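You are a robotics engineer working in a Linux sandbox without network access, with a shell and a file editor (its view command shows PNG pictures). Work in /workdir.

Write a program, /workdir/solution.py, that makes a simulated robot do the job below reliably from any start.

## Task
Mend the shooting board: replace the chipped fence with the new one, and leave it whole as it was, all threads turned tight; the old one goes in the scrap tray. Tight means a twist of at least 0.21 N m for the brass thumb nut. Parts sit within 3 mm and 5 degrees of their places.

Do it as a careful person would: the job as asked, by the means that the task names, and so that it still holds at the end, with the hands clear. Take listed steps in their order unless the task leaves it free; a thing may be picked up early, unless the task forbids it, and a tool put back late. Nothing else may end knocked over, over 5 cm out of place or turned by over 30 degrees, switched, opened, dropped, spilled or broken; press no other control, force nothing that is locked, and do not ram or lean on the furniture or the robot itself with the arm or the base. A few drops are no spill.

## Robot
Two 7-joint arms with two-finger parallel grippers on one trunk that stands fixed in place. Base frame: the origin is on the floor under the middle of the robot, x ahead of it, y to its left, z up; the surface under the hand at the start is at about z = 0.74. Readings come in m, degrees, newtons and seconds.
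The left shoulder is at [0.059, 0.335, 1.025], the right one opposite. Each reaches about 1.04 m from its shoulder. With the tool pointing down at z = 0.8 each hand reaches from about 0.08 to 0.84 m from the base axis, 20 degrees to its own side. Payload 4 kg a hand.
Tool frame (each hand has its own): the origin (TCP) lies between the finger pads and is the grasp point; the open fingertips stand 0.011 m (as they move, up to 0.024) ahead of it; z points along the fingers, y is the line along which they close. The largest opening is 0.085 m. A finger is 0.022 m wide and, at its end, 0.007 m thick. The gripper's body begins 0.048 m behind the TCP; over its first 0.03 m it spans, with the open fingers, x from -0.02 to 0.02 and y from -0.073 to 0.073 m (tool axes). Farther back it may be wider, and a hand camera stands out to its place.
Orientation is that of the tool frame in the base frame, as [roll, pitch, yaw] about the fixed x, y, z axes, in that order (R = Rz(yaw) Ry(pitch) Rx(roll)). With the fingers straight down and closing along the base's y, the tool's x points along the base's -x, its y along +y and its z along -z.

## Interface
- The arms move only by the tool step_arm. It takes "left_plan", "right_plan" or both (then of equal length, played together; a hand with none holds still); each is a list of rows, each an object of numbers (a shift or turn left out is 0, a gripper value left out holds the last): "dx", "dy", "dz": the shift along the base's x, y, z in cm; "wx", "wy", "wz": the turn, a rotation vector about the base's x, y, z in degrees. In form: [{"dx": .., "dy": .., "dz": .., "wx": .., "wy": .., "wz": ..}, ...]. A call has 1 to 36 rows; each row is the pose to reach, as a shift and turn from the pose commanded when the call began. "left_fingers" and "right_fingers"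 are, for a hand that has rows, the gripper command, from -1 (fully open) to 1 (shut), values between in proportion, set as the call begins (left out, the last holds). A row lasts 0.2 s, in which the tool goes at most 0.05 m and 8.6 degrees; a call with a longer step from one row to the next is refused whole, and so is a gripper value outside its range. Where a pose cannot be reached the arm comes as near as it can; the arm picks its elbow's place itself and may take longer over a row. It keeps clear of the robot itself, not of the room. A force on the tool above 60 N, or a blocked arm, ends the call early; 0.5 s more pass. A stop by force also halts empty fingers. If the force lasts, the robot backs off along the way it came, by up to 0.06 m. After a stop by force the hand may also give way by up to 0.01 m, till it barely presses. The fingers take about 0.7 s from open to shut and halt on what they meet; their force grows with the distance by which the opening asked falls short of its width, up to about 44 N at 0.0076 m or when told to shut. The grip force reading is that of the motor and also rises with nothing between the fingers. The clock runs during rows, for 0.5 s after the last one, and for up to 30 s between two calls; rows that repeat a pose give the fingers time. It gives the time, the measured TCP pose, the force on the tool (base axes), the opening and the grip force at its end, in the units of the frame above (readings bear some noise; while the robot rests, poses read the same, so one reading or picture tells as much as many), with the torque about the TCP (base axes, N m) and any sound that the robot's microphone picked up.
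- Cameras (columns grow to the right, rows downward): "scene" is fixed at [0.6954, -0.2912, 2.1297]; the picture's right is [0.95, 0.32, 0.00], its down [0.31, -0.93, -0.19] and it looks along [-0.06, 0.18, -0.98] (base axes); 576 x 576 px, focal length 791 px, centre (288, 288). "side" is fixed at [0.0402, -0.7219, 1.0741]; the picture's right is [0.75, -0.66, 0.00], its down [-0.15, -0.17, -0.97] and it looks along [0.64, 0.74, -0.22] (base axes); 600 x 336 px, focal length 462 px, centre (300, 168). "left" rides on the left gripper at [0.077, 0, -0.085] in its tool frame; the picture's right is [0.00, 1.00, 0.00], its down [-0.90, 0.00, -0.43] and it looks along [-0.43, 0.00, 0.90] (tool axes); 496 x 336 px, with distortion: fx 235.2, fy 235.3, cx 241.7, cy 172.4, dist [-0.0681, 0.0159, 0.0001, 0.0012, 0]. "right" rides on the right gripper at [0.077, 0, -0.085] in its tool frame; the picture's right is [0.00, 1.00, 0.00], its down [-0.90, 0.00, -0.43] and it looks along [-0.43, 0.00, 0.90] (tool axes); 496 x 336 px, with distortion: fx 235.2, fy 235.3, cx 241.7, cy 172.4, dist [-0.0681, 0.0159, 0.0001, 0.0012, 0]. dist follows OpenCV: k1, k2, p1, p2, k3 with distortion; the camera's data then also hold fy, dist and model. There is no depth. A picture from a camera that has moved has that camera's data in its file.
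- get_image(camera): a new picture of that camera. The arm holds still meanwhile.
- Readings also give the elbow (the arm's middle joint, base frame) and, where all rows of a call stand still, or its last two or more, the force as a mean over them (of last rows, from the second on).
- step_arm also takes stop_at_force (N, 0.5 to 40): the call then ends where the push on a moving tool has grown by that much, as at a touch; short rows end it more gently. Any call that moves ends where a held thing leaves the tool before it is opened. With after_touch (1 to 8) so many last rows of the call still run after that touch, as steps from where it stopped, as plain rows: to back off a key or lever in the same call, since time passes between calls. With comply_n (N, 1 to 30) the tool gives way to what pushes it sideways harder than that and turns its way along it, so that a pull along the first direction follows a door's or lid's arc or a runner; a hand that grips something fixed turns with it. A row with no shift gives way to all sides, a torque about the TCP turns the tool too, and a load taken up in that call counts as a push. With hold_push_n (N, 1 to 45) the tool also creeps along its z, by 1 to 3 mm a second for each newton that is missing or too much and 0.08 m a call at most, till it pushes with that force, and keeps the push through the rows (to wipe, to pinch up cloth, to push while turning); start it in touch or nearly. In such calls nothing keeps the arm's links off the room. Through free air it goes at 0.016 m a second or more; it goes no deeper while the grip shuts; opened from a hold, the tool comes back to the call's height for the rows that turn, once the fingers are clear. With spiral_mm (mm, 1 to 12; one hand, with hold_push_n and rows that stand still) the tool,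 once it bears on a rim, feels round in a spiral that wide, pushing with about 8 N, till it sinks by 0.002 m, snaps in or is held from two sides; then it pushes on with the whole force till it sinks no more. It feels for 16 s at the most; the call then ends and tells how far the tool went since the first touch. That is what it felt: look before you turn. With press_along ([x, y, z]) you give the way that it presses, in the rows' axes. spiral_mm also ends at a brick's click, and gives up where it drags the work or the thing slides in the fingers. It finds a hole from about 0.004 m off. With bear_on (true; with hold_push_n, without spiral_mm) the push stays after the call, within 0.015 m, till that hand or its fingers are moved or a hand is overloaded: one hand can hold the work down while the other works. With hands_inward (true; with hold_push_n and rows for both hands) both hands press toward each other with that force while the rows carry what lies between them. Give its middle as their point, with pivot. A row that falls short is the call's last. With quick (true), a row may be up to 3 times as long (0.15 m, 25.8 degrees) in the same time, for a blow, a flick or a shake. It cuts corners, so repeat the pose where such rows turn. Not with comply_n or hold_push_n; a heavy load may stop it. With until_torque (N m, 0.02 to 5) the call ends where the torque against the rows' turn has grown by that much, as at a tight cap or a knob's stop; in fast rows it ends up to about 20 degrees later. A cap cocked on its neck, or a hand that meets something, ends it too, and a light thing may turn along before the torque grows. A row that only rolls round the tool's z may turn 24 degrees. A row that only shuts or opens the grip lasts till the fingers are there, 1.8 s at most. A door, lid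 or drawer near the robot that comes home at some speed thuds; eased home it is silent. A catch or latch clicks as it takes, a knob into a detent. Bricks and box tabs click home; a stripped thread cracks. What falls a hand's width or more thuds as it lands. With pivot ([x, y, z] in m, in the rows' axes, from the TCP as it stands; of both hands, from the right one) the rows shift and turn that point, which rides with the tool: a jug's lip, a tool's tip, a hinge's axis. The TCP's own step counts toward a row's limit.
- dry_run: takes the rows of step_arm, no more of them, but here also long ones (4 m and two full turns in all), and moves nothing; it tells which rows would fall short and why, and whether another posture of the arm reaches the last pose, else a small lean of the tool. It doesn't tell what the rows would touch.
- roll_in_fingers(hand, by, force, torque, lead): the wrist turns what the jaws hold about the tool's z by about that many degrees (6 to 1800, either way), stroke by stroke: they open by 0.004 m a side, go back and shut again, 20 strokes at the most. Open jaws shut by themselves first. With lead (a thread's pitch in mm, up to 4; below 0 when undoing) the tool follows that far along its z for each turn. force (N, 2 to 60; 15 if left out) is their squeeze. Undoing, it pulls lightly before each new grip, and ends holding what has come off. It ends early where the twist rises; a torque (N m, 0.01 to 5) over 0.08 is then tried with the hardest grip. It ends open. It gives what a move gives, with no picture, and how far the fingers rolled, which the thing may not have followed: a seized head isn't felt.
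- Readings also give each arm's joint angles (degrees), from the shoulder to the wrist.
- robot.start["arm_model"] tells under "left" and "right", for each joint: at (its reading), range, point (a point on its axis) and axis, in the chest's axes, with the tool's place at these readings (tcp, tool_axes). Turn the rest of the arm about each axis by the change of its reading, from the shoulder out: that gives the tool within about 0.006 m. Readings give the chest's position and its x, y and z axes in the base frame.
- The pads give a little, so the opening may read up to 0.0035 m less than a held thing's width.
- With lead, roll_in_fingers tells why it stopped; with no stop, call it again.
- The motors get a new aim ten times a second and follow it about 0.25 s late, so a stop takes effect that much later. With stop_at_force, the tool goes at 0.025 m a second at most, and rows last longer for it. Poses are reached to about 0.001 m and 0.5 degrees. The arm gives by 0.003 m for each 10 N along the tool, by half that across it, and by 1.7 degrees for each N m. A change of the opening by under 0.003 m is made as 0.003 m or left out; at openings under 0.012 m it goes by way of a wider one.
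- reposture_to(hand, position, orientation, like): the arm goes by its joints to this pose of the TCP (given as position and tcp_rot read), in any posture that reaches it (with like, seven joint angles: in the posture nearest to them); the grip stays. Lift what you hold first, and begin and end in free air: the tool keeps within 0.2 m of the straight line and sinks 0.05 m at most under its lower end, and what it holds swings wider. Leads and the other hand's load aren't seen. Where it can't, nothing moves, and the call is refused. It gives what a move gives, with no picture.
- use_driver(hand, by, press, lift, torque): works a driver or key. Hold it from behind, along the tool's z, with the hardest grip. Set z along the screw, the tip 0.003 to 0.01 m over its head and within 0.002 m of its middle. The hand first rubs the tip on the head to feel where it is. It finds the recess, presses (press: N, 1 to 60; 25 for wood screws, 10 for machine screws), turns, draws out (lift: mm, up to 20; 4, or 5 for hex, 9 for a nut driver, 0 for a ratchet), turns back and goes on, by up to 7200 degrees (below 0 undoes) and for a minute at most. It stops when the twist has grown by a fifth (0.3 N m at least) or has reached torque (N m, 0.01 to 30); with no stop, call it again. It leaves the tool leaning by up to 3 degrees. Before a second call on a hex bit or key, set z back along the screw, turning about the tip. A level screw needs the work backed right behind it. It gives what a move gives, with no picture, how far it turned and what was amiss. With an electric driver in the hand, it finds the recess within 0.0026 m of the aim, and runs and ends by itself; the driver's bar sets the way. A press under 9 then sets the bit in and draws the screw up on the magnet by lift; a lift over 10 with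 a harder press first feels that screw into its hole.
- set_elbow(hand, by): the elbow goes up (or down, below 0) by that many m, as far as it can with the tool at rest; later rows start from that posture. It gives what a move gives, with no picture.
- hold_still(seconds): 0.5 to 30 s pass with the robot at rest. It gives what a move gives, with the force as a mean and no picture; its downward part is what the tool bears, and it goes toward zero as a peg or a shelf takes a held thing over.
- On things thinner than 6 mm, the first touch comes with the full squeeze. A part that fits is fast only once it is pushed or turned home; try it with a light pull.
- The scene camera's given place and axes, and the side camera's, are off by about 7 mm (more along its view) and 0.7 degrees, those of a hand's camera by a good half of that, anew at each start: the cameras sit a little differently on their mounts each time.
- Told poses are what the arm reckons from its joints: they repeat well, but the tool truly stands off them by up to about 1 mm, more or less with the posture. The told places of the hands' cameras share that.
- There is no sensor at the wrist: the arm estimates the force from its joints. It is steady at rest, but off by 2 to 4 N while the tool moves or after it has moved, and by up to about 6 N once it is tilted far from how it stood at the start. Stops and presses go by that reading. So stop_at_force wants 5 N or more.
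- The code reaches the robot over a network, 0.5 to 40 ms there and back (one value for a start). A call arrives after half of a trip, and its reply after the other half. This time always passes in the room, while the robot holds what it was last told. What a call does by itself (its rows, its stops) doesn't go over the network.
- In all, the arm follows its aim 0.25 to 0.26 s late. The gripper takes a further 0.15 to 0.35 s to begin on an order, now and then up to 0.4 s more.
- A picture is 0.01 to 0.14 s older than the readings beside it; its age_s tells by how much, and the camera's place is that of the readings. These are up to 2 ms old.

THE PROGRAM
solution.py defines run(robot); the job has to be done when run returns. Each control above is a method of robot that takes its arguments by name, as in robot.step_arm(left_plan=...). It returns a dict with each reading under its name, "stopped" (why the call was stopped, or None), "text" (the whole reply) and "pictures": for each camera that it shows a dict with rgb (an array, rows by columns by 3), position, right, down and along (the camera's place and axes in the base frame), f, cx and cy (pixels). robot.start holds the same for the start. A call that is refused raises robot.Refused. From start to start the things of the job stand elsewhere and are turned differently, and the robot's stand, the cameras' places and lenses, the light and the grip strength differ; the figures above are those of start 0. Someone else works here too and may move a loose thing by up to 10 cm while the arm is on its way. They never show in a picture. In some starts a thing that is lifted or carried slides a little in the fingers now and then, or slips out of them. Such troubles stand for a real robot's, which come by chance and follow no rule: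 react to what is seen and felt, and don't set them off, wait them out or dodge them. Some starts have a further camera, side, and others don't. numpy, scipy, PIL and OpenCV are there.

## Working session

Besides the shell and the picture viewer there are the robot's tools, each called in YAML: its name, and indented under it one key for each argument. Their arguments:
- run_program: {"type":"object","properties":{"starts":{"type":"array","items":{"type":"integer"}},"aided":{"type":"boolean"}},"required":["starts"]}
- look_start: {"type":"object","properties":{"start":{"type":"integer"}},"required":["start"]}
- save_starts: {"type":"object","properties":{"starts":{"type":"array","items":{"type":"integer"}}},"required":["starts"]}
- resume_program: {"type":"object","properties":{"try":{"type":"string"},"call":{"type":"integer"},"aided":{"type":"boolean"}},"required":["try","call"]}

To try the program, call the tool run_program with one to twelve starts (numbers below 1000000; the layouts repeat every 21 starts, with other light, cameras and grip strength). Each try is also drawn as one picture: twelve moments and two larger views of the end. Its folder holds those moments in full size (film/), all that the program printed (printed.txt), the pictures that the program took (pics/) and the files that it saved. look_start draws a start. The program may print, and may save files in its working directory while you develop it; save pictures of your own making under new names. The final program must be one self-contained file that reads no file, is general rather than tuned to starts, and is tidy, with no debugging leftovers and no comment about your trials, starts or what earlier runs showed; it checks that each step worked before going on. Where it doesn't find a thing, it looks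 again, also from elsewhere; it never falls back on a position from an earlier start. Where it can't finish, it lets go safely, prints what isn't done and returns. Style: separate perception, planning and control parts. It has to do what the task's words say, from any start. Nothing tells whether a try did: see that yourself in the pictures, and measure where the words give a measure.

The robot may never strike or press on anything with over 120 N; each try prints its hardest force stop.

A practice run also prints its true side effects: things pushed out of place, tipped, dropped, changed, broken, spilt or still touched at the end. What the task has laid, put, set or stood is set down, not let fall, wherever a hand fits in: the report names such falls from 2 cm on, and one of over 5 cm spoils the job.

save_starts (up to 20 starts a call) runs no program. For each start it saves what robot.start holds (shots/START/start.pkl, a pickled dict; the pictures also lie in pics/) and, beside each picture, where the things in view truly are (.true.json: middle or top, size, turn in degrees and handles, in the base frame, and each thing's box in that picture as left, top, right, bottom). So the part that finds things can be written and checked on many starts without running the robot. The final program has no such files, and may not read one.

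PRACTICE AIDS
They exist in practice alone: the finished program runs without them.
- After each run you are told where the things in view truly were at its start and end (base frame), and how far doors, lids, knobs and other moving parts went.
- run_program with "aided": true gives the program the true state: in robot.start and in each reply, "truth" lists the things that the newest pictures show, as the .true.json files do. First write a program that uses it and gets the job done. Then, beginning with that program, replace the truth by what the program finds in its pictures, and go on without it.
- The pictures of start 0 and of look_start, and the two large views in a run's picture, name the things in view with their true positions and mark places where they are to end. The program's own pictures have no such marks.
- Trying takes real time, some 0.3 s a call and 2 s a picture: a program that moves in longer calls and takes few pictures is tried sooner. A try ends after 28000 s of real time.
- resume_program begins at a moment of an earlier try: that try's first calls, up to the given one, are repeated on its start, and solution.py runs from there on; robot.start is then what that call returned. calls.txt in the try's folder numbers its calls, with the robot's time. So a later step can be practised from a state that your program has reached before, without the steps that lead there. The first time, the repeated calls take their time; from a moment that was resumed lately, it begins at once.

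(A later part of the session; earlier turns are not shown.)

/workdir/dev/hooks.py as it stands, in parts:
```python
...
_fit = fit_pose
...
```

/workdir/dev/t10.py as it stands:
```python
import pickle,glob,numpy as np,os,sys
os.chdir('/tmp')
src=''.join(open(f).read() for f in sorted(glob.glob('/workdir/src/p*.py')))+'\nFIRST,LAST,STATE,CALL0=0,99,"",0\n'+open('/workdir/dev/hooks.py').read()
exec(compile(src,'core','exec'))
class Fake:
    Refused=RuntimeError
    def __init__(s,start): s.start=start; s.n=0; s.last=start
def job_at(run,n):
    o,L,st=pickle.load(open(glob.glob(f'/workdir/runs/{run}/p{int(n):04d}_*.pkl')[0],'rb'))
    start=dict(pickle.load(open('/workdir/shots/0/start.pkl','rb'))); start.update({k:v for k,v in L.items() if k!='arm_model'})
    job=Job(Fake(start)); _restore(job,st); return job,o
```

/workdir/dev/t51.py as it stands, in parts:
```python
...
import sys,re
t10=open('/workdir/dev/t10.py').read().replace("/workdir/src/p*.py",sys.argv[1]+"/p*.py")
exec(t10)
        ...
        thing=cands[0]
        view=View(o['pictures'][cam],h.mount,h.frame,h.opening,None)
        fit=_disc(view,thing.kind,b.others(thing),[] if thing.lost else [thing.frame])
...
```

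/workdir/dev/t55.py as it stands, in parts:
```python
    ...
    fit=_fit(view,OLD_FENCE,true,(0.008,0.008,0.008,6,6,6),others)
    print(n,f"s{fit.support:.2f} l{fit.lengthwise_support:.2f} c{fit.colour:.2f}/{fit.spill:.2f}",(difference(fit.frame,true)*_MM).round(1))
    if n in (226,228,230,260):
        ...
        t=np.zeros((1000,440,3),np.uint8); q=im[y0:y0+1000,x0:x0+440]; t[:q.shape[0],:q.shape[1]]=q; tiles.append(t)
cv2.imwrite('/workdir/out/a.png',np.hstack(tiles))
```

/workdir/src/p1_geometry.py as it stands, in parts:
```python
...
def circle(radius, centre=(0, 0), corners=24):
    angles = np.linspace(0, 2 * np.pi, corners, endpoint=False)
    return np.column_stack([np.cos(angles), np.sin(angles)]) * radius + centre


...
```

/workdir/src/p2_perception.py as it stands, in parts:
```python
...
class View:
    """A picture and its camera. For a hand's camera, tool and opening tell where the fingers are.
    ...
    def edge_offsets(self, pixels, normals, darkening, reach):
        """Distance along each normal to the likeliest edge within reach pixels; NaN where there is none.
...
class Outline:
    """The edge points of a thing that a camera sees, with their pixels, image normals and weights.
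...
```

run_program:
  starts: [137,142,145,147,127,128,129,130,131,132,133,134]
  aided: true

```text
start 137: the program ran to its end; ended at 1027 s after 589 calls; force stops 0; side effects: none; picture: runs/047_start137/film.png
truly, at the start (base frame, m): new fence middle [0.727, -0.436, 0.752], turned -170.0 degrees; clamping bar middle [0.67, -0.185, 0.803], turned -90.0 degrees; brass thumb nut middle [0.62, -0.185, 0.818], turned -90.0 degrees; brass thumb nut middle [0.72, -0.185, 0.818], turned -90.0 degrees; chipped fence middle [0.67, -0.185, 0.784], turned -90.0 degrees; scrap tray top [0.645, 0.147, 0.746], turned -90.0 degrees; scrap tray middle [0.645, 0.147, 0.756], turned -90.0 degrees; shooting board middle [0.64, -0.115, 0.781], turned -90.0 degrees
truly, at the end (base frame, m): new fence middle [0.67, -0.185, 0.784], turned -90.0 degrees; clamping bar middle [0.669, -0.185, 0.803], turned 89.0 degrees; brass thumb nut middle [0.619, -0.185, 0.818], turned -130.0 degrees; brass thumb nut middle [0.719, -0.185, 0.818], turned -101.0 degrees; chipped fence middle [0.645, 0.147, 0.758], turned -90.0 degrees; scrap tray top [0.645, 0.147, 0.746], turned -90.0 degrees; scrap tray middle [0.645, 0.147, 0.756], turned -90.0 degrees; shooting board middle [0.64, -0.115, 0.781], turned -90.0 degrees
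Trouble: INJECTED thumb nut.
Trouble: INJECTED chipped fence.
Trouble: INJECTED chipped fence.
Trouble: INJECTED chipped fence.
Trouble: INJECTED new fence.
Trouble: INJECTED clamping bar.
Trouble: INJECTED thumb nut.
The board is mended.
sim 1026.6 calls 589 real 1052

start 142: the program ran to its end; ended at 1120 s after 637 calls; force stops 0; side effects: none; picture: runs/047_start142/film.png
truly, at the start (base frame, m): new fence middle [0.723, -0.474, 0.752], turned 140.0 degrees; clamping bar middle [0.72, -0.185, 0.803], turned -90.0 degrees; brass thumb nut middle [0.67, -0.185, 0.818], turned -90.0 degrees; brass thumb nut middle [0.77, -0.185, 0.818], turned -90.0 degrees; chipped fence middle [0.72, -0.185, 0.784], turned -90.0 degrees; scrap tray top [0.695, 0.147, 0.746], turned -90.0 degrees; scrap tray middle [0.695, 0.147, 0.756], turned -90.0 degrees; shooting board middle [0.69, -0.115, 0.781], turned -90.0 degrees
truly, at the end (base frame, m): new fence middle [0.72, -0.185, 0.784], turned 90.0 degrees; clamping bar middle [0.72, -0.185, 0.803], turned -91.0 degrees; brass thumb nut middle [0.67, -0.185, 0.818], turned -143.0 degrees; brass thumb nut middle [0.77, -0.185, 0.818], turned -60.0 degrees; chipped fence middle [0.696, 0.146, 0.758], turned -90.0 degrees; scrap tray top [0.695, 0.147, 0.746], turned -90.0 degrees
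Trouble: INJECTED thumb nut.
Trouble: INJECTED clamping bar.
Trouble: INJECTED clamping bar.
Trouble: the new fence left the fingers.
Trouble: INJECTED new fence.
Trouble: the clamping bar left the fingers.
Trouble: the thumb nut left the fingers.
Trouble: INJECTED thumb nut.
Trouble: INJECTED thumb nut.
The board is mended.
sim 1119.7 calls 637 real 1102

start 145: the program ran to its end; ended at 1032 s after 557 calls; force stops 0; side effects: none; picture: runs/047_start145/film.png
truly, at the start (base frame, m): new fence middle [0.469, -0.213, 0.752], turned 76.0 degrees; clamping bar middle [0.62, -0.035, 0.803], turned -90.0 degrees; brass thumb nut middle [0.57, -0.035, 0.818], turned -90.0 degrees; brass thumb nut middle [0.67, -0.035, 0.818], turned -90.0 degrees; chipped fence middle [0.62, -0.035, 0.784], turned -90.0 degrees; scrap tray top [0.595, 0.297, 0.746], turned -90.0 degrees; scrap tray middle [0.595, 0.297, 0.756], turned -90.0 degrees; shooting board middle [0.59, 0.035, 0.781], turned -90.0 degrees
truly, at the end (base frame, m): new fence middle [0.62, -0.035, 0.784], turned 89.0 degrees; clamping bar middle [0.62, -0.035, 0.803], turned -90.0 degrees; brass thumb nut middle [0.57, -0.035, 0.818], turned -38.0 degrees; brass thumb nut middle [0.67, -0.035, 0.818], turned -65.0 degrees; chipped fence middle [0.594, 0.297, 0.758], turned -94.0 degrees; scrap tray top [0.595, 0.297, 0.746], turned -90.0 degrees; scrap tray middle [0.595, 0.297, 0.756], turned -90.0 degrees
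Trouble: INJECTED thumb nut.
Trouble: INJECTED clamping bar.
Trouble: INJECTED chipped fence.
Trouble: INJECTED chipped fence.
Trouble: INJECTED thumb nut.
Trouble: INJECTED thumb nut.
The board is mended.
sim 1031.5 calls 557 real 1069

start 147: the program ran to its end; ended at 1000 s after 556 calls; force stops 0; side effects: none; picture: runs/047_start147/film.png
truly, at the start (base frame, m): new fence middle [0.644, -0.346, 0.752], turned -10.0 degrees; clamping bar middle [0.67, -0.085, 0.803], turned -90.0 degrees; brass thumb nut middle [0.62, -0.085, 0.818], turned -90.0 degrees; brass thumb nut middle [0.72, -0.085, 0.818], turned -90.0 degrees; chipped fence middle [0.67, -0.085, 0.784], turned -90.0 degrees; scrap tray top [0.645, 0.247, 0.746], turned -90.0 degrees; shooting board middle [0.64, -0.015, 0.781], turned -90.0 degrees; scrap tray middle [0.645, 0.247, 0.756], turned -90.0 degrees
truly, at the end (base frame, m): new fence middle [0.67, -0.085, 0.784], turned -90.0 degrees; clamping bar middle [0.671, -0.085, 0.803], turned 90.0 degrees; brass thumb nut middle [0.62, -0.085, 0.818], turned -65.0 degrees; brass thumb nut middle [0.72, -0.085, 0.818], turned -77.0 degrees; chipped fence middle [0.645, 0.247, 0.758], turned -90.0 degrees; scrap tray top [0.645, 0.247, 0.746], turned -90.0 degrees; scrap tray middle [0.645, 0.247, 0.756], turned -90.0 degrees
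Trouble: INJECTED thumb nut.
Trouble: INJECTED clamping bar.
Trouble: INJECTED chipped fence.
Trouble: INJECTED clamping bar.
Trouble: INJECTED clamping bar.
Trouble: INJECTED thumb nut.
The board is mended.
sim 999.8 calls 556 real 1013

start 127: the program ran to its end; ended at 1128 s after 641 calls; force stops 0; side effects: none; picture: runs/047_start127/film.png
truly, at the start (base frame, m): new fence middle [0.751, -0.366, 0.752], turned -26.0 degrees; clamping bar middle [0.67, -0.135, 0.803], turned -90.0 degrees; brass thumb nut middle [0.62, -0.135, 0.818], turned -90.0 degrees; brass thumb nut middle [0.72, -0.135, 0.818], turned -90.0 degrees; chipped fence middle [0.67, -0.135, 0.784], turned -90.0 degrees; scrap tray top [0.645, 0.197, 0.746], turned -90.0 degrees; shooting board middle [0.64, -0.065, 0.781], turned -90.0 degrees; scrap tray middle [0.645, 0.197, 0.756], turned -90.0 degrees
truly, at the end (base frame, m): new fence middle [0.67, -0.136, 0.784], turned -90.0 degrees; clamping bar middle [0.67, -0.135, 0.803], turned -90.0 degrees; brass thumb nut middle [0.619, -0.136, 0.818], turned -172.0 degrees; brass thumb nut middle [0.719, -0.136, 0.818], turned -80.0 degrees; chipped fence middle [0.645, 0.196, 0.758], turned -90.0 degrees; scrap tray top [0.645, 0.197, 0.746], turned -90.0 degrees; scrap tray middle [0.645, 0.197, 0.756], turned -90.0 degrees
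Trouble: INJECTED thumb nut.
Trouble: INJECTED chipped fence.
Trouble: INJECTED chipped fence.
Trouble: INJECTED clamping bar.
Trouble: INJECTED clamping bar.
Trouble: the clamping bar left the fingers.
Trouble: INJECTED thumb nut.
Trouble: INJECTED thumb nut.
Trouble: INJECTED thumb nut.
The board is mended.
sim 1128.1 calls 641 real 1130

start 128: the program ran to its end; ended at 1022 s after 580 calls; force stops 0; side effects: none; picture: runs/047_start128/film.png
truly, at the start (base frame, m): new fence middle [0.532, -0.393, 0.752], turned -137.0 degrees; clamping bar middle [0.62, -0.135, 0.803], turned -90.0 degrees; brass thumb nut middle [0.57, -0.135, 0.818], turned -90.0 degrees; brass thumb nut middle [0.67, -0.135, 0.818], turned -90.0 degrees; chipped fence middle [0.62, -0.135, 0.784], turned -90.0 degrees; scrap tray top [0.595, 0.197, 0.746], turned -90.0 degrees; scrap tray middle [0.595, 0.197, 0.756], turned -90.0 degrees; shooting board middle [0.59, -0.065, 0.781], turned -90.0 degrees
truly, at the end (base frame, m): new fence middle [0.62, -0.135, 0.784], turned -90.0 degrees; clamping bar middle [0.619, -0.135, 0.803], turned -90.0 degrees; brass thumb nut middle [0.57, -0.135, 0.818], turned 163.0 degrees; brass thumb nut middle [0.67, -0.135, 0.818], turned -66.0 degrees; chipped fence middle [0.61, 0.194, 0.765], turned 134.0 degrees; scrap tray top [0.595, 0.197, 0.746], turned -90.0 degrees; scrap tray middle [0.595, 0.197, 0.756], turned -90.0 degrees; shooting board middle [0.59, -0.065, 0.781], turned -90.0 degrees
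Trouble: INJECTED thumb nut.
Trouble: INJECTED clamping bar.
Trouble: INJECTED chipped fence.
Trouble: INJECTED chipped fence.
Trouble: INJECTED chipped fence.
Trouble: INJECTED thumb nut.
The board is mended.
sim 1022.2 calls 580 real 1093

start 129: the program ran to its end; ended at 1371 s after 804 calls; force stops 0; side effects: none; picture: runs/047_start129/film.png
truly, at the start (base frame, m): new fence middle [0.747, -0.285, 0.752], turned -112.0 degrees; clamping bar middle [0.72, -0.085, 0.803], turned -90.0 degrees; brass thumb nut middle [0.67, -0.085, 0.818], turned -90.0 degrees; brass thumb nut middle [0.77, -0.085, 0.818], turned -90.0 degrees; chipped fence middle [0.72, -0.085, 0.784], turned -90.0 degrees; scrap tray top [0.695, 0.247, 0.746], turned -90.0 degrees; scrap tray middle [0.695, 0.247, 0.756], turned -90.0 degrees; shooting board middle [0.69, -0.015, 0.781], turned -90.0 degrees
truly, at the end (base frame, m): new fence middle [0.72, -0.085, 0.784], turned -90.0 degrees; clamping bar middle [0.72, -0.085, 0.803], turned -90.0 degrees; brass thumb nut middle [0.67, -0.085, 0.818], turned -48.0 degrees; brass thumb nut middle [0.77, -0.085, 0.818], turned -60.0 degrees; chipped fence middle [0.695, 0.246, 0.758], turned -90.0 degrees; scrap tray top [0.695, 0.247, 0.746], turned -90.0 degrees; scrap tray middle [0.695, 0.247, 0.756], turned -90.0 degrees
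Trouble: the clamping bar left the fingers.
Trouble: INJECTED clamping bar.
Trouble: INJECTED chipped fence.
Trouble: INJECTED chipped fence.
Trouble: INJECTED chipped fence.
Trouble: INJECTED clamping bar.
Trouble: INJECTED thumb nut.
Trouble: INJECTED thumb nut.
Trouble: INJECTED thumb nut.
The board is mended.
sim 1371.0 calls 804 real 1280

start 130: the program ran to its end; ended at 1043 s after 617 calls; force stops 0; side effects: none; picture: runs/047_start130/film.png
truly, at the start (base frame, m): new fence middle [0.457, -0.234, 0.752], turned -60.0 degrees; clamping bar middle [0.62, -0.035, 0.803], turned -90.0 degrees; brass thumb nut middle [0.57, -0.035, 0.818], turned -90.0 degrees; brass thumb nut middle [0.67, -0.035, 0.818], turned -90.0 degrees; chipped fence middle [0.62, -0.035, 0.784], turned -90.0 degrees; scrap tray top [0.595, 0.297, 0.746], turned -90.0 degrees; shooting board middle [0.59, 0.035, 0.781], turned -90.0 degrees; scrap tray middle [0.595, 0.297, 0.756], turned -90.0 degrees; shooting board leaflet middle [0.851, 0.105, 0.873], turned -96.0 degrees
truly, at the end (base frame, m): new fence middle [0.606, 0.098, 0.784], turned 89.0 degrees; clamping bar middle [0.622, -0.117, 0.779], turned -85.0 degrees; brass thumb nut middle [0.579, 0.035, 0.78], turned -39.0 degrees; brass thumb nut middle [0.649, 0.035, 0.78], turned -38.0 degrees; chipped fence middle [0.596, 0.297, 0.758], turned -90.0 degrees; scrap tray top [0.595, 0.297, 0.746], turned -90.0 degrees; scrap tray middle [0.595, 0.297, 0.756], turned -90.0 degrees
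Trouble: INJECTED chipped fence.
Trouble: INJECTED chipped fence.
Trouble: INJECTED chipped fence.
Trouble: the new fence cannot be made out in the fingers.
Trouble: the new fence is held by its corners.
Trouble: the board has moved.
Trouble: INJECTED new fence.
Trouble: the new fence cannot be made out in the fingers.
Trouble: the new fence cannot be made out in the fingers.
Trouble: the new fence cannot be made out in the fingers.
Trouble: the new fence cannot be made out in the fingers.
Trouble: the board has moved.
Trouble: the new fence cannot be made out in the fingers.
Not done: fit the new fence; fit the clamping bar; screw on and tighten the far nut; screw on and tighten the near nut; check the mended board.
sim 1042.8 calls 617 real 1055

start 131: the program ran to its end; ended at 948 s after 567 calls; force stops 0; side effects: none; picture: runs/047_start131/film.png
truly, at the start (base frame, m): new fence middle [0.557, -0.276, 0.752], turned 65.0 degrees; clamping bar middle [0.62, -0.035, 0.803], turned -90.0 degrees; brass thumb nut middle [0.57, -0.035, 0.818], turned -90.0 degrees; brass thumb nut middle [0.67, -0.035, 0.818], turned -90.0 degrees; chipped fence middle [0.62, -0.035, 0.784], turned -90.0 degrees; scrap tray top [0.595, 0.297, 0.746], turned -90.0 degrees; shooting board middle [0.59, 0.035, 0.781], turned -90.0 degrees; scrap tray middle [0.595, 0.297, 0.756], turned -90.0 degrees
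truly, at the end (base frame, m): new fence middle [0.606, 0.1, 0.784], turned 90.0 degrees; clamping bar middle [0.62, -0.162, 0.747], turned -86.0 degrees; brass thumb nut middle [0.58, 0.036, 0.78], turned -37.0 degrees; brass thumb nut middle [0.643, -0.098, 0.786], turned -5.0 degrees; chipped fence middle [0.612, 0.307, 0.758], turned -105.0 degrees; scrap tray top [0.596, 0.297, 0.746], turned -90.0 degrees; scrap tray middle [0.596, 0.297, 0.756], turned -90.0 degrees
Trouble: INJECTED thumb nut.
Trouble: INJECTED thumb nut.
Trouble: INJECTED clamping bar.
Trouble: INJECTED chipped fence.
Trouble: INJECTED chipped fence.
Trouble: INJECTED chipped fence.
Trouble: the new fence cannot be made out in the fingers.
Trouble: the new fence cannot be made out in the fingers.
Trouble: INJECTED new fence.
Trouble: the new fence is held by its corners.
Trouble: INJECTED new fence.
Trouble: INJECTED new fence.
Trouble: the new fence cannot be made out in the fingers.
Trouble: the new fence cannot be made out in the fingers.
Trouble: the new fence cannot be made out in the fingers.
Trouble: the new fence cannot be made out in the fingers.
Not done: fit the new fence; fit the clamping bar; screw on and tighten the far nut; screw on and tighten the near nut; check the mended board.
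sim 948.2 calls 567 real 975

start 132: the program ran to its end; ended at 1104 s after 671 calls; force stops 0; side effects: none; picture: runs/047_start132/film.png
truly, at the start (base frame, m): new fence middle [0.617, -0.373, 0.752], turned 32.0 degrees; clamping bar middle [0.72, -0.135, 0.803], turned -90.0 degrees; brass thumb nut middle [0.67, -0.135, 0.818], turned -90.0 degrees; brass thumb nut middle [0.77, -0.135, 0.818], turned -90.0 degrees; chipped fence middle [0.72, -0.135, 0.784], turned -90.0 degrees; scrap tray top [0.695, 0.197, 0.746], turned -90.0 degrees; shooting board middle [0.69, -0.065, 0.781], turned -90.0 degrees; scrap tray middle [0.695, 0.197, 0.756], turned -90.0 degrees
truly, at the end (base frame, m): new fence middle [0.72, -0.135, 0.784], turned 90.0 degrees; clamping bar middle [0.72, -0.135, 0.803], turned 90.0 degrees; brass thumb nut middle [0.67, -0.135, 0.818], turned -71.0 degrees; brass thumb nut middle [0.77, -0.135, 0.818], turned -66.0 degrees; chipped fence middle [0.695, 0.198, 0.758], turned -90.0 degrees; scrap tray top [0.695, 0.197, 0.746], turned -90.0 degrees; scrap tray middle [0.695, 0.197, 0.756], turned -90.0 degrees
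Trouble: INJECTED thumb nut.
Trouble: INJECTED chipped fence.
Trouble: INJECTED chipped fence.
Trouble: INJECTED chipped fence.
Trouble: INJECTED clamping bar.
Trouble: the thumb nut left the fingers.
The board is mended.
sim 1104.4 calls 671 real 1093

start 133: the program ran to its end; ended at 906 s after 494 calls; force stops 0; side effects: none; picture: runs/047_start133/film.png
truly, at the start (base frame, m): new fence middle [0.742, -0.245, 0.752], turned -82.0 degrees; clamping bar middle [0.62, -0.035, 0.803], turned -90.0 degrees; brass thumb nut middle [0.57, -0.035, 0.818], turned -90.0 degrees; brass thumb nut middle [0.67, -0.035, 0.818], turned -90.0 degrees; chipped fence middle [0.62, -0.035, 0.784], turned -90.0 degrees; scrap tray top [0.595, 0.297, 0.746], turned -90.0 degrees; scrap tray middle [0.595, 0.297, 0.756], turned -90.0 degrees; shooting board middle [0.59, 0.035, 0.781], turned -90.0 degrees; shooting board leaflet middle [0.827, 0.149, 0.873], turned -89.0 degrees
truly, at the end (base frame, m): new fence middle [0.621, -0.034, 0.784], turned -90.0 degrees; clamping bar middle [0.62, -0.035, 0.803], turned -90.0 degrees; brass thumb nut middle [0.57, -0.035, 0.818], turned -69.0 degrees; brass thumb nut middle [0.67, -0.035, 0.818], turned -66.0 degrees; chipped fence middle [0.595, 0.296, 0.758], turned -90.0 degrees; scrap tray top [0.595, 0.297, 0.746], turned -90.0 degrees; scrap tray middle [0.595, 0.297, 0.756], turned -90.0 degrees
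Trouble: INJECTED chipped fence.
Trouble: INJECTED chipped fence.
Trouble: INJECTED thumb nut.
The board is mended.
sim 906.0 calls 494 real 938

start 134: the program ran to its end; ended at 1143 s after 634 calls; force stops 0; side effects: none; picture: runs/047_start134/film.png
truly, at the start (base frame, m): new fence middle [0.578, -0.348, 0.752], turned 25.0 degrees; clamping bar middle [0.67, -0.135, 0.803], turned -90.0 degrees; brass thumb nut middle [0.62, -0.135, 0.818], turned -90.0 degrees; brass thumb nut middle [0.72, -0.135, 0.818], turned -90.0 degrees; chipped fence middle [0.67, -0.135, 0.784], turned -90.0 degrees; scrap tray top [0.645, 0.197, 0.746], turned -90.0 degrees; scrap tray middle [0.645, 0.197, 0.756], turned -90.0 degrees; shooting board middle [0.64, -0.065, 0.781], turned -90.0 degrees
truly, at the end (base frame, m): new fence middle [0.669, -0.134, 0.784], turned 90.0 degrees; clamping bar middle [0.67, -0.135, 0.803], turned -90.0 degrees; brass thumb nut middle [0.62, -0.135, 0.818], turned -141.0 degrees; brass thumb nut middle [0.72, -0.135, 0.818], turned -113.0 degrees; chipped fence middle [0.646, 0.196, 0.758], turned -90.0 degrees; scrap tray top [0.645, 0.197, 0.746], turned -90.0 degrees; scrap tray middle [0.645, 0.197, 0.756], turned -90.0 degrees
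Trouble: INJECTED thumb nut.
Trouble: INJECTED thumb nut.
Trouble: INJECTED chipped fence.
Trouble: INJECTED chipped fence.
Trouble: INJECTED chipped fence.
Trouble: INJECTED new fence.
Trouble: INJECTED new fence.
Trouble: INJECTED clamping bar.
Trouble: INJECTED thumb nut.
Trouble: INJECTED thumb nut.
Trouble: INJECTED thumb nut.
The board is mended.
sim 1142.9 calls 634 real 1145
```

```bash
cd /workdir; for r in 130 131; do n=$(grep -n "cannot be made out" runs/047_start$r/log.txt | head -1 | cut -d: -f1); sed -n "$((n-42)),$((n+3))p" runs/047_start$r/log.txt | cut -c1-200; echo; done
```

```text
 267 560s l _inject<move<lift n8 p[620.4,103.0,832.0] h0 e[0.7,-0.1,0.2,0.0,0.0,-0.2] F[-0.8,-0.6,-2.1] Tz-0.26 o38.1/35 q[26,51,8,67,-7,62,-17]  
 268 PIC left new[457,-236,752]/-61/0 bar[620,-101,779]/-90/0 nut[579,35,780]/-40/0 nut[649,35,780]/-39/0 chi[620,103,818]/-90/0 board[590,35,781]/-90/0 tray[595,297,756]/-90/0
       fit see_load chipped fence s0.94 c1.00/0.06 m[620.6,102.6,818.3] y0.2 t0 d[-0.1,-0.4,0.3,0.0,0.2,-0.1]
 269 563s l _inject<travel<scrap n8 p[621.1,102.6,848.9] h-45 e[0.5,-0.4,-0.1,0.3,0.0,0.1] F[0.7,-0.2,-0.2] Tz-0.04 o38.1/35 q[21,50,-2,66,2,64,21]  
 270 566s l _inject<travel<scrap n12 p[596.3,296.5,831.1] h-45 e[0.1,0.1,-0.4,0.3,0.0,0.1] F[-0.3,1.2,-0.4] Tz0.01 o38.1/35 q[1,43,-3,84,3,52,38]  
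 271 568s l _inject<travel<carry_over n9 p[595.8,296.7,805.1] h-0 e[-0.1,0.3,-0.4,-0.1,0.1,-0.5] F[-1.8,0.3,-1.5] Tz0.11 o38.1/35 q[8,45,9,85,-8,49,3]  
 272 PIC left new[457,-236,752]/-61/0 bar[620,-101,779]/-90/0 nut[579,35,780]/-40/0 nut[649,35,780]/-39/0 chi[595,297,791]/-90/0 tray[595,297,756]/-90/0 board[590,35,781]/-90/0
       fit see_load chipped fence s0.97 c1.00/0.06 m[595.8,296.0,791.0] y-0.3 t0 d[-0.2,-0.3,-0.4,0.0,-0.0,0.1]
       fit is_seen_at scrap tray s0.00 c0.89/0.00 m[596.1,296.3,755.9] y0.1 t0 d[-0.0,0.2,-0.1,-0.2,-0.1,-0.0]
 273 572s l _inject<move<touch_down n15 p[596.4,296.6,771.7] h0 e[0.4,-0.1,-0.0,-0.1,-0.0,0.1] F[0.7,0.6,1.2] Tz0.07 o38.1/35 q[8,48,8,86,-8,45,3]  stopped in row 14 (left hand): the force on the tool
 274 572s l _inject<ease_down<touch_down n1 p[596.4,296.6,771.7] h0 e[0.4,-0.1,1.5,-0.1,-0.0,0.1] F[-0.9,1.1,1.6] Tz-0.12 o38.1/35 q[8,48,8,86,-8,45,3]  
 275 573s l _inject<ease_down<touch_down n1 p[596.0,296.5,771.6] h0 e[-0.0,-0.2,2.9,-0.1,-0.1,0.1] F[-0.7,1.9,4.4] Tz0.18 o38.1/35 q[8,48,8,87,-8,44,3]  
 276 574s l _inject<move<set_down n2 p[595.9,296.4,771.6] h0 e[-0.1,-0.3,0.5,-0.1,-0.1,0.1] F[-0.3,0.3,0.0] Tz0.02 o38.1/35 q[8,48,8,87,-8,44,3]  
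 277 575s l _inject<set_fingers<release n1 p[595.7,296.7,771.2] h0 e[-0.3,0.0,0.1,-0.1,-0.1,0.1] F[0.9,0.6,-0.8] Tz-0.11 o49.3/0 q[8,48,8,87,-8,44,3]  
 278 576s l _inject<move<back_off n5 p[595.6,296.9,826.4] h0 e[-0.3,0.3,0.3,-0.1,-0.2,0.1] F[0.4,0.8,1.3] Tz-0.23 o49.3/0 q[8,43,9,85,-7,51,2]  
 279 PIC left new[457,-236,752]/-61/0 bar[620,-101,779]/-90/0 nut[579,35,780]/-40/0 nut[649,35,780]/-39/0 chi[596,297,758]/-90/0 tray[595,297,756]/-90/0 board[590,35,781]/-90/0
       fit is_seen_at chipped fence s0.00 c0.00/0.00 m[620.7,-36.0,784.0] y0.0 t0 d[0.0,0.0,0.0,0.0,0.0,0.0]
       fit see_lying chipped fence s0.93 c1.00/0.00 m[595.9,296.0,758.1] y0.1 t0 d[-0.2,-0.1,0.1,0.0,0.1,-0.0]
       fit settled chipped fence s0.93 c1.00/0.00 m[595.9,296.0,758.1] y0.1 t0 d[0.0,-0.0,0.1,0.0,0.1,-0.0]
==== fit the new fence at call 279 t=576 real=601
 280 580s l _inject<travel<park n12 p[383.6,335.4,1035.9] h-0 e[-0.5,0.2,0.4,-0.3,-0.2,-0.1] F[0.0,-1.1,1.3] Tz0.07 o85.1/0 q[7,14,10,94,-2,86,4]  
 281 582s r _inject<travel<find n8 p[453.8,-233.9,832.4] h28 e[-0.1,0.5,-0.3,-0.1,0.4,0.0] F[0.3,0.9,-1.3] Tz-0.05 o64.0/0 q[13,30,0,111,0,38,13]  
 282 PIC right new[457,-236,752]/-61/0 bar[620,-101,779]/-90/0 nut[579,35,780]/-40/0 nut[649,35,780]/-39/0 chi[596,297,758]/-90/0 board[590,35,781]/-90/0 tray[595,297,756]/-90/0
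       fit is_seen_at new fence s0.00 c0.00/0.00 m[620.7,-36.0,784.0] y0.0 t0 d[0.0,0.0,0.0,0.0,0.0,0.0]
       fit see_lying new fence s0.29 c0.82/0.00 m[456.9,-234.5,760.7] y27.3 t11 d[3.1,-0.0,-1.0,-0.0,-0.2,-0.6]
       fit settled new fence s1.00 c1.00/0.00 m[457.3,-235.7,752.9] y29.0 t0 d[3.9,0.9,0.9,-0.0,0.3,1.7]
 283 583s r _inject<travel<reach_down n2 p[456.9,-235.8,800.9] h29 e[-0.1,0.1,1.0,-0.2,-0.1,-0.0] F[0.4,1.0,-1.6] Tz-0.09 o56.0/0 q[12,34,0,112,1,33,14]  
 284 585s r _inject<move<reach_down n8 p[456.7,-236.4,765.7] h29 e[-0.3,-0.5,-0.2,-0.2,-0.0,-0.0] F[-0.5,2.1,0.5] Tz-0.13 o56.0/0 q[12,38,0,113,1,27,14]  
 285 587s r _inject<set_fingers<grip n1 p[456.9,-235.7,765.9] h29 e[-0.1,0.2,0.0,0.1,-0.3,-0.0] F[-1.8,2.4,0.3] Tz-0.11 o38.1/35 q[12,38,-1,114,1,27,14]  
 286 588s r _inject<lift<take n1 p[457.0,-235.7,765.9] h29 e[0.1,0.0,0.0,0.1,-0.3,-0.0] F[-1.8,2.5,-0.3] Tz-0.11 o38.1/35 q[12,38,-1,114,1,27,14]  
 287 590s r _inject<move<lift n8 p[456.7,-235.5,799.9] h29 e[-0.2,0.2,-0.3,0.1,-0.3,-0.0] F[0.3,1.7,-3.2] Tz-0.06 o38.1/35 q[12,34,-1,113,1,32,14]  
 288 PIC right new[457,-236,786]/-61/0 bar[620,-101,779]/-90/0 nut[579,35,780]/-40/0 nut[649,35,780]/-39/0 chi[596,297,758]/-90/0 board[590,35,781]/-90/0 tray[595,297,756]/-90/0
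       fit see_load new fence s0.50 c0.96/0.00 m[457.2,-234.9,786.8] y29.2 t0 d[0.5,0.6,0.8,-0.0,0.0,0.2]
 289 592s r _inject<move<lift n4 p[456.6,-235.8,810.5] h29 e[-0.3,-0.1,0.3,0.1,-0.3,-0.0] F[-1.4,2.4,-2.4] Tz-0.14 o38.1/35 q[12,32,-1,112,1,34,14]  
 290 PIC right new[457,-236,797]/-61/0 bar[620,-101,779]/-90/0 nut[579,35,780]/-40/0 nut[649,35,780]/-39/0 chi[596,297,758]/-90/0 board[590,35,781]/-90/0 tray[595,297,756]/-90/0
       fit see_load new fence s0.50 c0.96/0.00 m[457.2,-235.3,797.3] y29.2 t0 d[0.6,0.6,0.7,-0.0,0.0,0.2]
 291 594s r _inject<move<lift n4 p[457.2,-235.9,820.3] h29 e[0.3,-0.2,0.1,0.1,-0.3,-0.0] F[-0.3,1.5,-2.6] Tz-0.19 o38.1/34 q[12,31,-1,112,1,36,14]  
 292 PIC right new[457,-236,807]/-61/0 bar[620,-101,779]/-90/0 nut[579,35,780]/-40/0 nut[649,35,780]/-39/0 chi[596,297,758]/-90/0 board[590,35,781]/-90/0 tray[595,297,756]/-90/0
       fit see_load new fence s0.50 c0.93/0.00 m[457.5,-235.0,807.5] y29.2 t0 d[0.4,1.0,1.1,-0.0,0.1,0.2]
 293 598s r _inject<travel<slide_on n19 p[620.4,-36.9,880.9] h0 e[0.2,-0.2,0.4,0.3,-0.1,0.3] F[-0.5,-0.2,-1.9] Tz-0.06 o38.1/35 q[30,51,7,56,-5,71,-24]  
 294 PIC right new[620,-37,867]/-90/0 bar[620,-101,779]/-90/0 nut[579,35,780]/-40/0 nut[649,35,780]/-39/0 chi[596,297,758]/-90/0 board[590,35,781]/-90/0 tray[595,297,756]/-90/0
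       fit see_load new fence s0.50 c0.90/0.00 m[620.3,-36.5,868.0] y0.3 t0 d[-0.6,-0.3,-0.1,0.0,-0.0,0.0]
!!!! Trouble('the new fence cannot be made out in the fingers')
 295 600s l _inject<travel<park n2 p[384.0,335.3,1035.8] h-0 e[-0.1,0.1,0.3,-0.3,-0.1,-0.1] F[-0.7,-1.0,1.2] Tz-0.08 o85.1/0 q[7,14,10,94,-2,86,4]  
 296 601s r _inject<lift<empty n1 p[620.2,-37.0,880.9] h0 e[-0.2,-0.1,0.0,0.1,-0.1,0.2] F[-0.6,0.0,-2.1] Tz-0.06 o38.1/35 q[30,51,7,56,-5,71,-24]  
 297 602s r _inject<move<lift n2 p[620.2,-37.0,880.9] h0 e[-0.2,-0.1,0.0,0.1,-0.1,0.2] F[-0.6,-0.1,-2.1] Tz-0.07 o38.1/35 q[30,51,7,56,-5,71,-24]  

 243 498s l _inject<travel<scrap n3 p[595.4,295.3,831.0] h-45 e[0.3,-0.8,-0.2,-0.3,0.1,-0.3] F[-1.9,-0.1,1.0] Tz0.06 o58.0/0 q[0,43,-4,84,3,52,39]  
!!!! Trouble('INJECTED chipped fence')
 244 501s l _inject<travel<park n12 p[383.6,335.2,1036.1] h-0 e[-0.5,0.0,0.6,-0.2,-0.3,-0.1] F[0.0,-0.6,-0.8] Tz-0.02 o85.1/0 q[4,14,6,94,-1,86,2]  
 245 502s r _inject<travel<park n2 p[384.2,-334.9,1035.0] h-0 e[0.1,0.0,-0.5,-0.0,-0.1,-0.3] F[-0.4,-0.1,0.3] Tz-0.03 o85.1/0 q[4,14,6,94,-1,86,2]  
==== lay the chipped fence in the scrap tray at call 245 t=502 real=523
 246 503s r _inject<travel<park n2 p[384.2,-334.9,1035.0] h-0 e[0.1,0.0,-0.5,-0.0,-0.1,-0.3] F[-0.4,-0.1,0.3] Tz-0.01 o85.1/0 q[4,14,6,94,-1,86,2]  
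 247 505s l _inject<travel<find n8 p[596.8,296.0,890.9] h-0 e[0.9,-0.3,-1.1,0.0,0.1,-0.1] F[-2.9,0.5,1.1] Tz-0.02 o85.1/0 q[7,38,7,80,-5,61,0]  
 248 PIC left new[557,-276,752]/65/0 bar[620,-162,747]/-86/0 nut[580,33,780]/-37/0 nut[643,-98,786]/-6/90 chi[612,307,758]/-105/0 tray[596,297,756]/-90/0 board[590,35,781]/-90/0
       fit see_lying scrap tray s0.94 c0.83/0.00 m[596.9,296.7,757.0] y-179.9 t0 d[1.0,0.4,1.0,-0.1,0.1,0.1]
 249 507s l _inject<travel<_overviews n3 p[596.0,295.0,967.9] h-4 e[-0.2,-0.3,0.4,-0.0,-0.1,0.1] F[-2.6,-0.9,0.9] Tz-0.07 o85.1/0 q[7,34,6,73,-3,72,3]  
 250 PIC left new[557,-276,752]/65/0 bar[620,-162,747]/-86/0 nut[580,33,780]/-37/0 nut[643,-98,786]/-6/90 chi[612,307,758]/-105/0 tray[596,297,756]/-90/0 board[590,35,781]/-90/0
       fit is_seen_at chipped fence s0.00 c0.00/0.00 m[620.3,-35.9,784.0] y-0.1 t0 d[0.0,0.0,0.0,0.0,0.0,0.0]
       fit settled chipped fence s0.94 c1.00/0.00 m[613.1,305.9,758.2] y164.6 t0 d[0.0,0.1,0.2,0.0,0.1,-0.0]
       discover chipped fence s0.94 c1.00/0.00 m[613.0,305.9,758.0] y164.6 t0 1.0s
 251 509s l _inject<travel<find n5 p[612.9,306.4,828.6] h-15 e[-0.1,0.5,-0.4,-0.1,0.2,0.2] F[-1.8,1.4,0.8] Tz0.01 o64.1/0 q[3,45,2,80,-2,54,14]  
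 252 PIC left new[557,-276,752]/65/0 bar[620,-162,747]/-86/0 nut[580,33,780]/-37/0 nut[643,-98,786]/-6/90 chi[612,307,758]/-105/0 tray[596,297,756]/-90/0 board[590,35,781]/-90/0
       fit is_seen_at chipped fence s0.00 c0.00/0.00 m[620.3,-35.9,784.0] y-0.1 t0 d[0.0,0.0,0.0,0.0,0.0,0.0]
       fit see_lying chipped fence s0.93 c0.99/0.00 m[613.2,306.5,758.1] y164.6 t0 d[0.1,0.6,0.1,0.1,0.3,0.0]
       fit settled chipped fence s0.93 c0.99/0.00 m[613.2,306.5,758.1] y164.6 t0 d[0.0,-0.0,0.1,0.1,0.3,0.0]
==== fit the new fence at call 252 t=509 real=530
 253 512s l _inject<travel<park n12 p[383.9,336.0,1035.6] h-0 e[-0.2,0.8,0.1,0.1,-0.2,-0.1] F[0.1,0.5,1.4] Tz0.13 o85.1/0 q[4,14,7,93,-1,86,2]  
 254 514s r _inject<travel<find n10 p[554.1,-275.0,823.0] h-25 e[0.2,0.3,-0.0,0.3,0.5,0.0] F[0.7,-0.9,0.1] Tz0.11 o64.1/0 q[12,40,9,93,-8,47,-23]  
 255 PIC right new[557,-276,752]/65/0 bar[620,-162,747]/-86/0 nut[580,33,780]/-37/0 nut[643,-98,786]/-6/90 chi[612,307,758]/-105/0 board[590,35,781]/-90/0 tray[596,297,756]/-90/0
       fit is_seen_at new fence s0.00 c0.00/0.00 m[620.3,-35.9,784.0] y-0.1 t0 d[0.0,0.0,0.0,0.0,0.0,0.0]
       fit see_lying new fence s1.00 c1.00/0.00 m[556.8,-274.0,752.4] y155.0 t0 d[2.8,1.4,0.5,0.1,0.3,-0.1]
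       fit settled new fence s1.00 c1.00/0.00 m[556.8,-274.0,752.4] y155.0 t0 d[0.1,-0.1,0.4,0.2,0.3,-0.0]
 256 516s r _inject<travel<reach_down n2 p[556.3,-274.0,800.4] h-25 e[-0.3,-0.1,0.5,-0.0,0.1,0.1] F[1.0,-0.1,-0.4] Tz-0.04 o56.0/0 q[12,42,9,94,-9,44,-23]  
 257 518s r _inject<move<reach_down n8 p[556.7,-274.3,766.1] h-25 e[0.1,-0.4,0.2,-0.0,0.1,0.1] F[-0.9,-0.6,0.9] Tz0.14 o56.0/0 q[11,45,8,95,-9,39,-23]  
 258 520s r _inject<set_fingers<grip n1 p[557.0,-274.3,766.4] h-25 e[0.4,-0.4,0.5,-0.1,0.0,-0.0] F[-0.8,-1.2,4.1] Tz0.15 o38.0/34 q[11,45,8,95,-9,39,-23]  
 259 520s r _inject<lift<take n1 p[556.8,-274.3,766.5] h-25 e[-0.2,0.0,0.1,-0.1,0.0,0.1] F[-0.9,-0.9,0.6] Tz0.14 o38.0/34 q[11,45,8,95,-9,39,-23]  
 260 523s r _inject<move<lift n8 p[557.2,-274.5,800.2] h-25 e[0.2,-0.2,-0.0,-0.0,0.1,0.1] F[-0.8,-0.4,-1.7] Tz0.08 o38.0/34 q[12,42,9,94,-8,44,-23]  
 261 PIC right new[558,-274,786]/65/0 bar[620,-162,747]/-86/0 nut[580,33,780]/-37/0 nut[643,-98,786]/-6/90 chi[612,307,758]/-105/0 board[590,35,781]/-90/0 tray[596,297,756]/-90/0
       fit see_load new fence s0.50 c0.87/0.00 m[557.6,-272.9,786.8] y155.0 t0 d[1.0,1.4,1.0,0.0,0.1,-0.1]
 262 524s r _inject<move<lift n4 p[556.4,-274.5,809.9] h-25 e[-0.6,-0.2,-0.3,-0.1,0.2,0.1] F[-1.0,-0.7,-2.0] Tz-0.09 o38.0/33 q[12,41,9,93,-8,45,-23]  
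 263 PIC right new[557,-274,796]/65/0 bar[620,-162,747]/-86/0 nut[580,33,780]/-37/0 nut[643,-98,786]/-6/90 chi[612,307,758]/-105/0 board[590,35,781]/-90/0 tray[596,297,756]/-90/0
       fit see_load new fence s0.50 c0.87/0.00 m[556.8,-273.1,796.1] y155.0 t0 d[0.9,1.2,0.6,0.0,0.1,-0.1]
 264 526s r _inject<move<lift n4 p[557.2,-275.0,820.3] h-25 e[0.2,-0.7,0.1,-0.1,0.2,0.1] F[-0.1,-0.4,-1.8] Tz-0.22 o38.0/34 q[12,40,9,93,-8,47,-24]  
 265 PIC right new[558,-275,806]/65/0 bar[620,-162,747]/-86/0 nut[580,33,780]/-37/0 nut[643,-98,786]/-6/90 chi[612,307,758]/-105/0 board[590,35,781]/-90/0 tray[596,297,756]/-90/0
       fit see_load new fence s0.50 c0.87/0.00 m[557.5,-273.6,806.5] y155.0 t0 d[0.8,1.2,0.6,0.0,0.1,-0.1]
 266 531s r _inject<travel<slide_on n18 p[621.0,-36.0,881.5] h0 e[0.1,-0.2,-0.7,0.1,-0.1,0.1] F[0.3,-1.6,-0.2] Tz-0.13 o38.0/33 q[30,52,6,55,-4,73,-24]  
 267 PIC right new[622,-36,867]/90/0 bar[620,-162,747]/-86/0 nut[580,33,780]/-37/0 nut[643,-98,786]/-6/90 chi[612,307,758]/-105/0 board[590,35,781]/-90/0 tray[596,297,756]/-90/0
       fit see_load new fence s0.50 c0.78/0.02 m[621.4,-34.6,867.6] y179.9 t0 d[0.9,1.4,0.5,-0.0,0.1,-0.1]
!!!! Trouble('the new fence cannot be made out in the fingers')
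 268 532s l _inject<travel<park n2 p[383.7,334.6,1035.6] h-0 e[-0.4,-0.6,0.1,0.1,-0.1,-0.2] F[-0.7,0.7,1.0] Tz0.19 o85.1/0 q[4,14,7,93,-1,86,2]  
 269 533s r _inject<lift<empty n1 p[621.0,-36.1,881.7] h0 e[0.0,-0.1,-0.1,0.0,-0.1,0.1] F[0.3,-1.6,-0.3] Tz-0.14 o38.0/33 q[30,52,6,55,-4,73,-24]  
 270 534s r _inject<move<lift n2 p[621.0,-36.4,882.4] h0 e[0.0,-0.4,0.1,0.0,-0.1,0.1] F[0.4,-1.6,-0.2] Tz-0.14 o38.0/34 q[30,52,6,55,-4,73,-24]  
```

```bash
cd /workdir; cat > dev/t56.py <<'EOF'
# t56.py SRC RUN:CALL ... overlay of the held part
import sys
exec(open('/workdir/dev/t10.py').read().replace("/workdir/src/p*.py",sys.argv[1]+"/p*.py"))
tiles=[]
for a in sys.argv[2:]:
    run,n=a.split(':'); job,o=job_at(run,n); cam=list(o['pictures'])[0]; h=getattr(job,cam).hand; part=h.load
    pic=o['pictures'][cam]; view=View(pic,h.mount,h.frame,h.opening,None)
    fit=_fit(view,part.kind,part.frame,(0.002, 0.002, 0.003, 0.4, 0.5, 1), reaches=(6, 4, 3, 2, 2))
    ol=Outline(view,part.kind,fit.frame,())
    off=view.edge_offsets(ol.pixels,ol.normals,ol.creases,2); on=np.isfinite(off)&(np.abs(np.nan_to_num(off))<0.9)
    print(a,'f',round(pic['f']),f"s{fit.support:.2f} l{fit.lengthwise_support:.2f}",[(round(ol.weights[g].sum(),1),round(ol.weights[g&on].sum(),1),g.sum()) for g in (ol.lengthwise,~ol.lengthwise)])
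    S=2; im=cv2.resize(pic['rgb'][...,::-1].copy(),None,fx=S,fy=S,interpolation=cv2.INTER_CUBIC)
    for p,k,l,w in zip(ol.pixels,on,ol.lengthwise,ol.weights):
        cv2.circle(im,tuple(np.rint((p+0.5)*S-0.5).astype(int)),3 if w>0.5 else 1,((0,255,0) if l else (255,255,0)) if k else ((0,0,255) if l else (255,0,255)),-1)
    tiles.append(im[:,200:800])
cv2.imwrite('/workdir/out/a.png',np.hstack(tiles))
EOF
python3 dev/t56.py /workdir/old/src_035 047_start130:288 047_start131:261; python3 dev/t56.py /workdir/old/src_043 047_start130:288 047_start131:261;  python3 dev/t56.py /workdir/src 047_start130:288 047_start131:261
```

```text
047_start130:288 f 235 s0.52 l0.97 [(np.float64(72.0), np.float64(69.0), np.int64(72)), (np.float64(21.0), np.float64(12.0), np.int64(21))]
047_start131:261 f 235 s0.75 l0.95 [(np.float64(92.0), np.float64(87.0), np.int64(92)), (np.float64(16.0), np.float64(12.0), np.int64(16))]
047_start130:288 f 235 s0.50 l0.95 [(np.float64(60.0), np.float64(57.0), np.int64(60)), (np.float64(8.0), np.float64(4.0), np.int64(8))]
047_start131:261 f 235 s0.50 l0.93 [(np.float64(76.0), np.float64(71.0), np.int64(76)), (np.float64(8.0), np.float64(4.0), np.int64(8))]
047_start130:288 f 235 s0.50 l0.95 [(np.float64(60.0), np.float64(57.0), np.int64(60)), (np.float64(8.0), np.float64(4.0), np.int64(8))]
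047_start131:261 f 235 s0.50 l0.93 [(np.float64(76.0), np.float64(71.0), np.int64(76)), (np.float64(8.0), np.float64(4.0), np.int64(8))]
```

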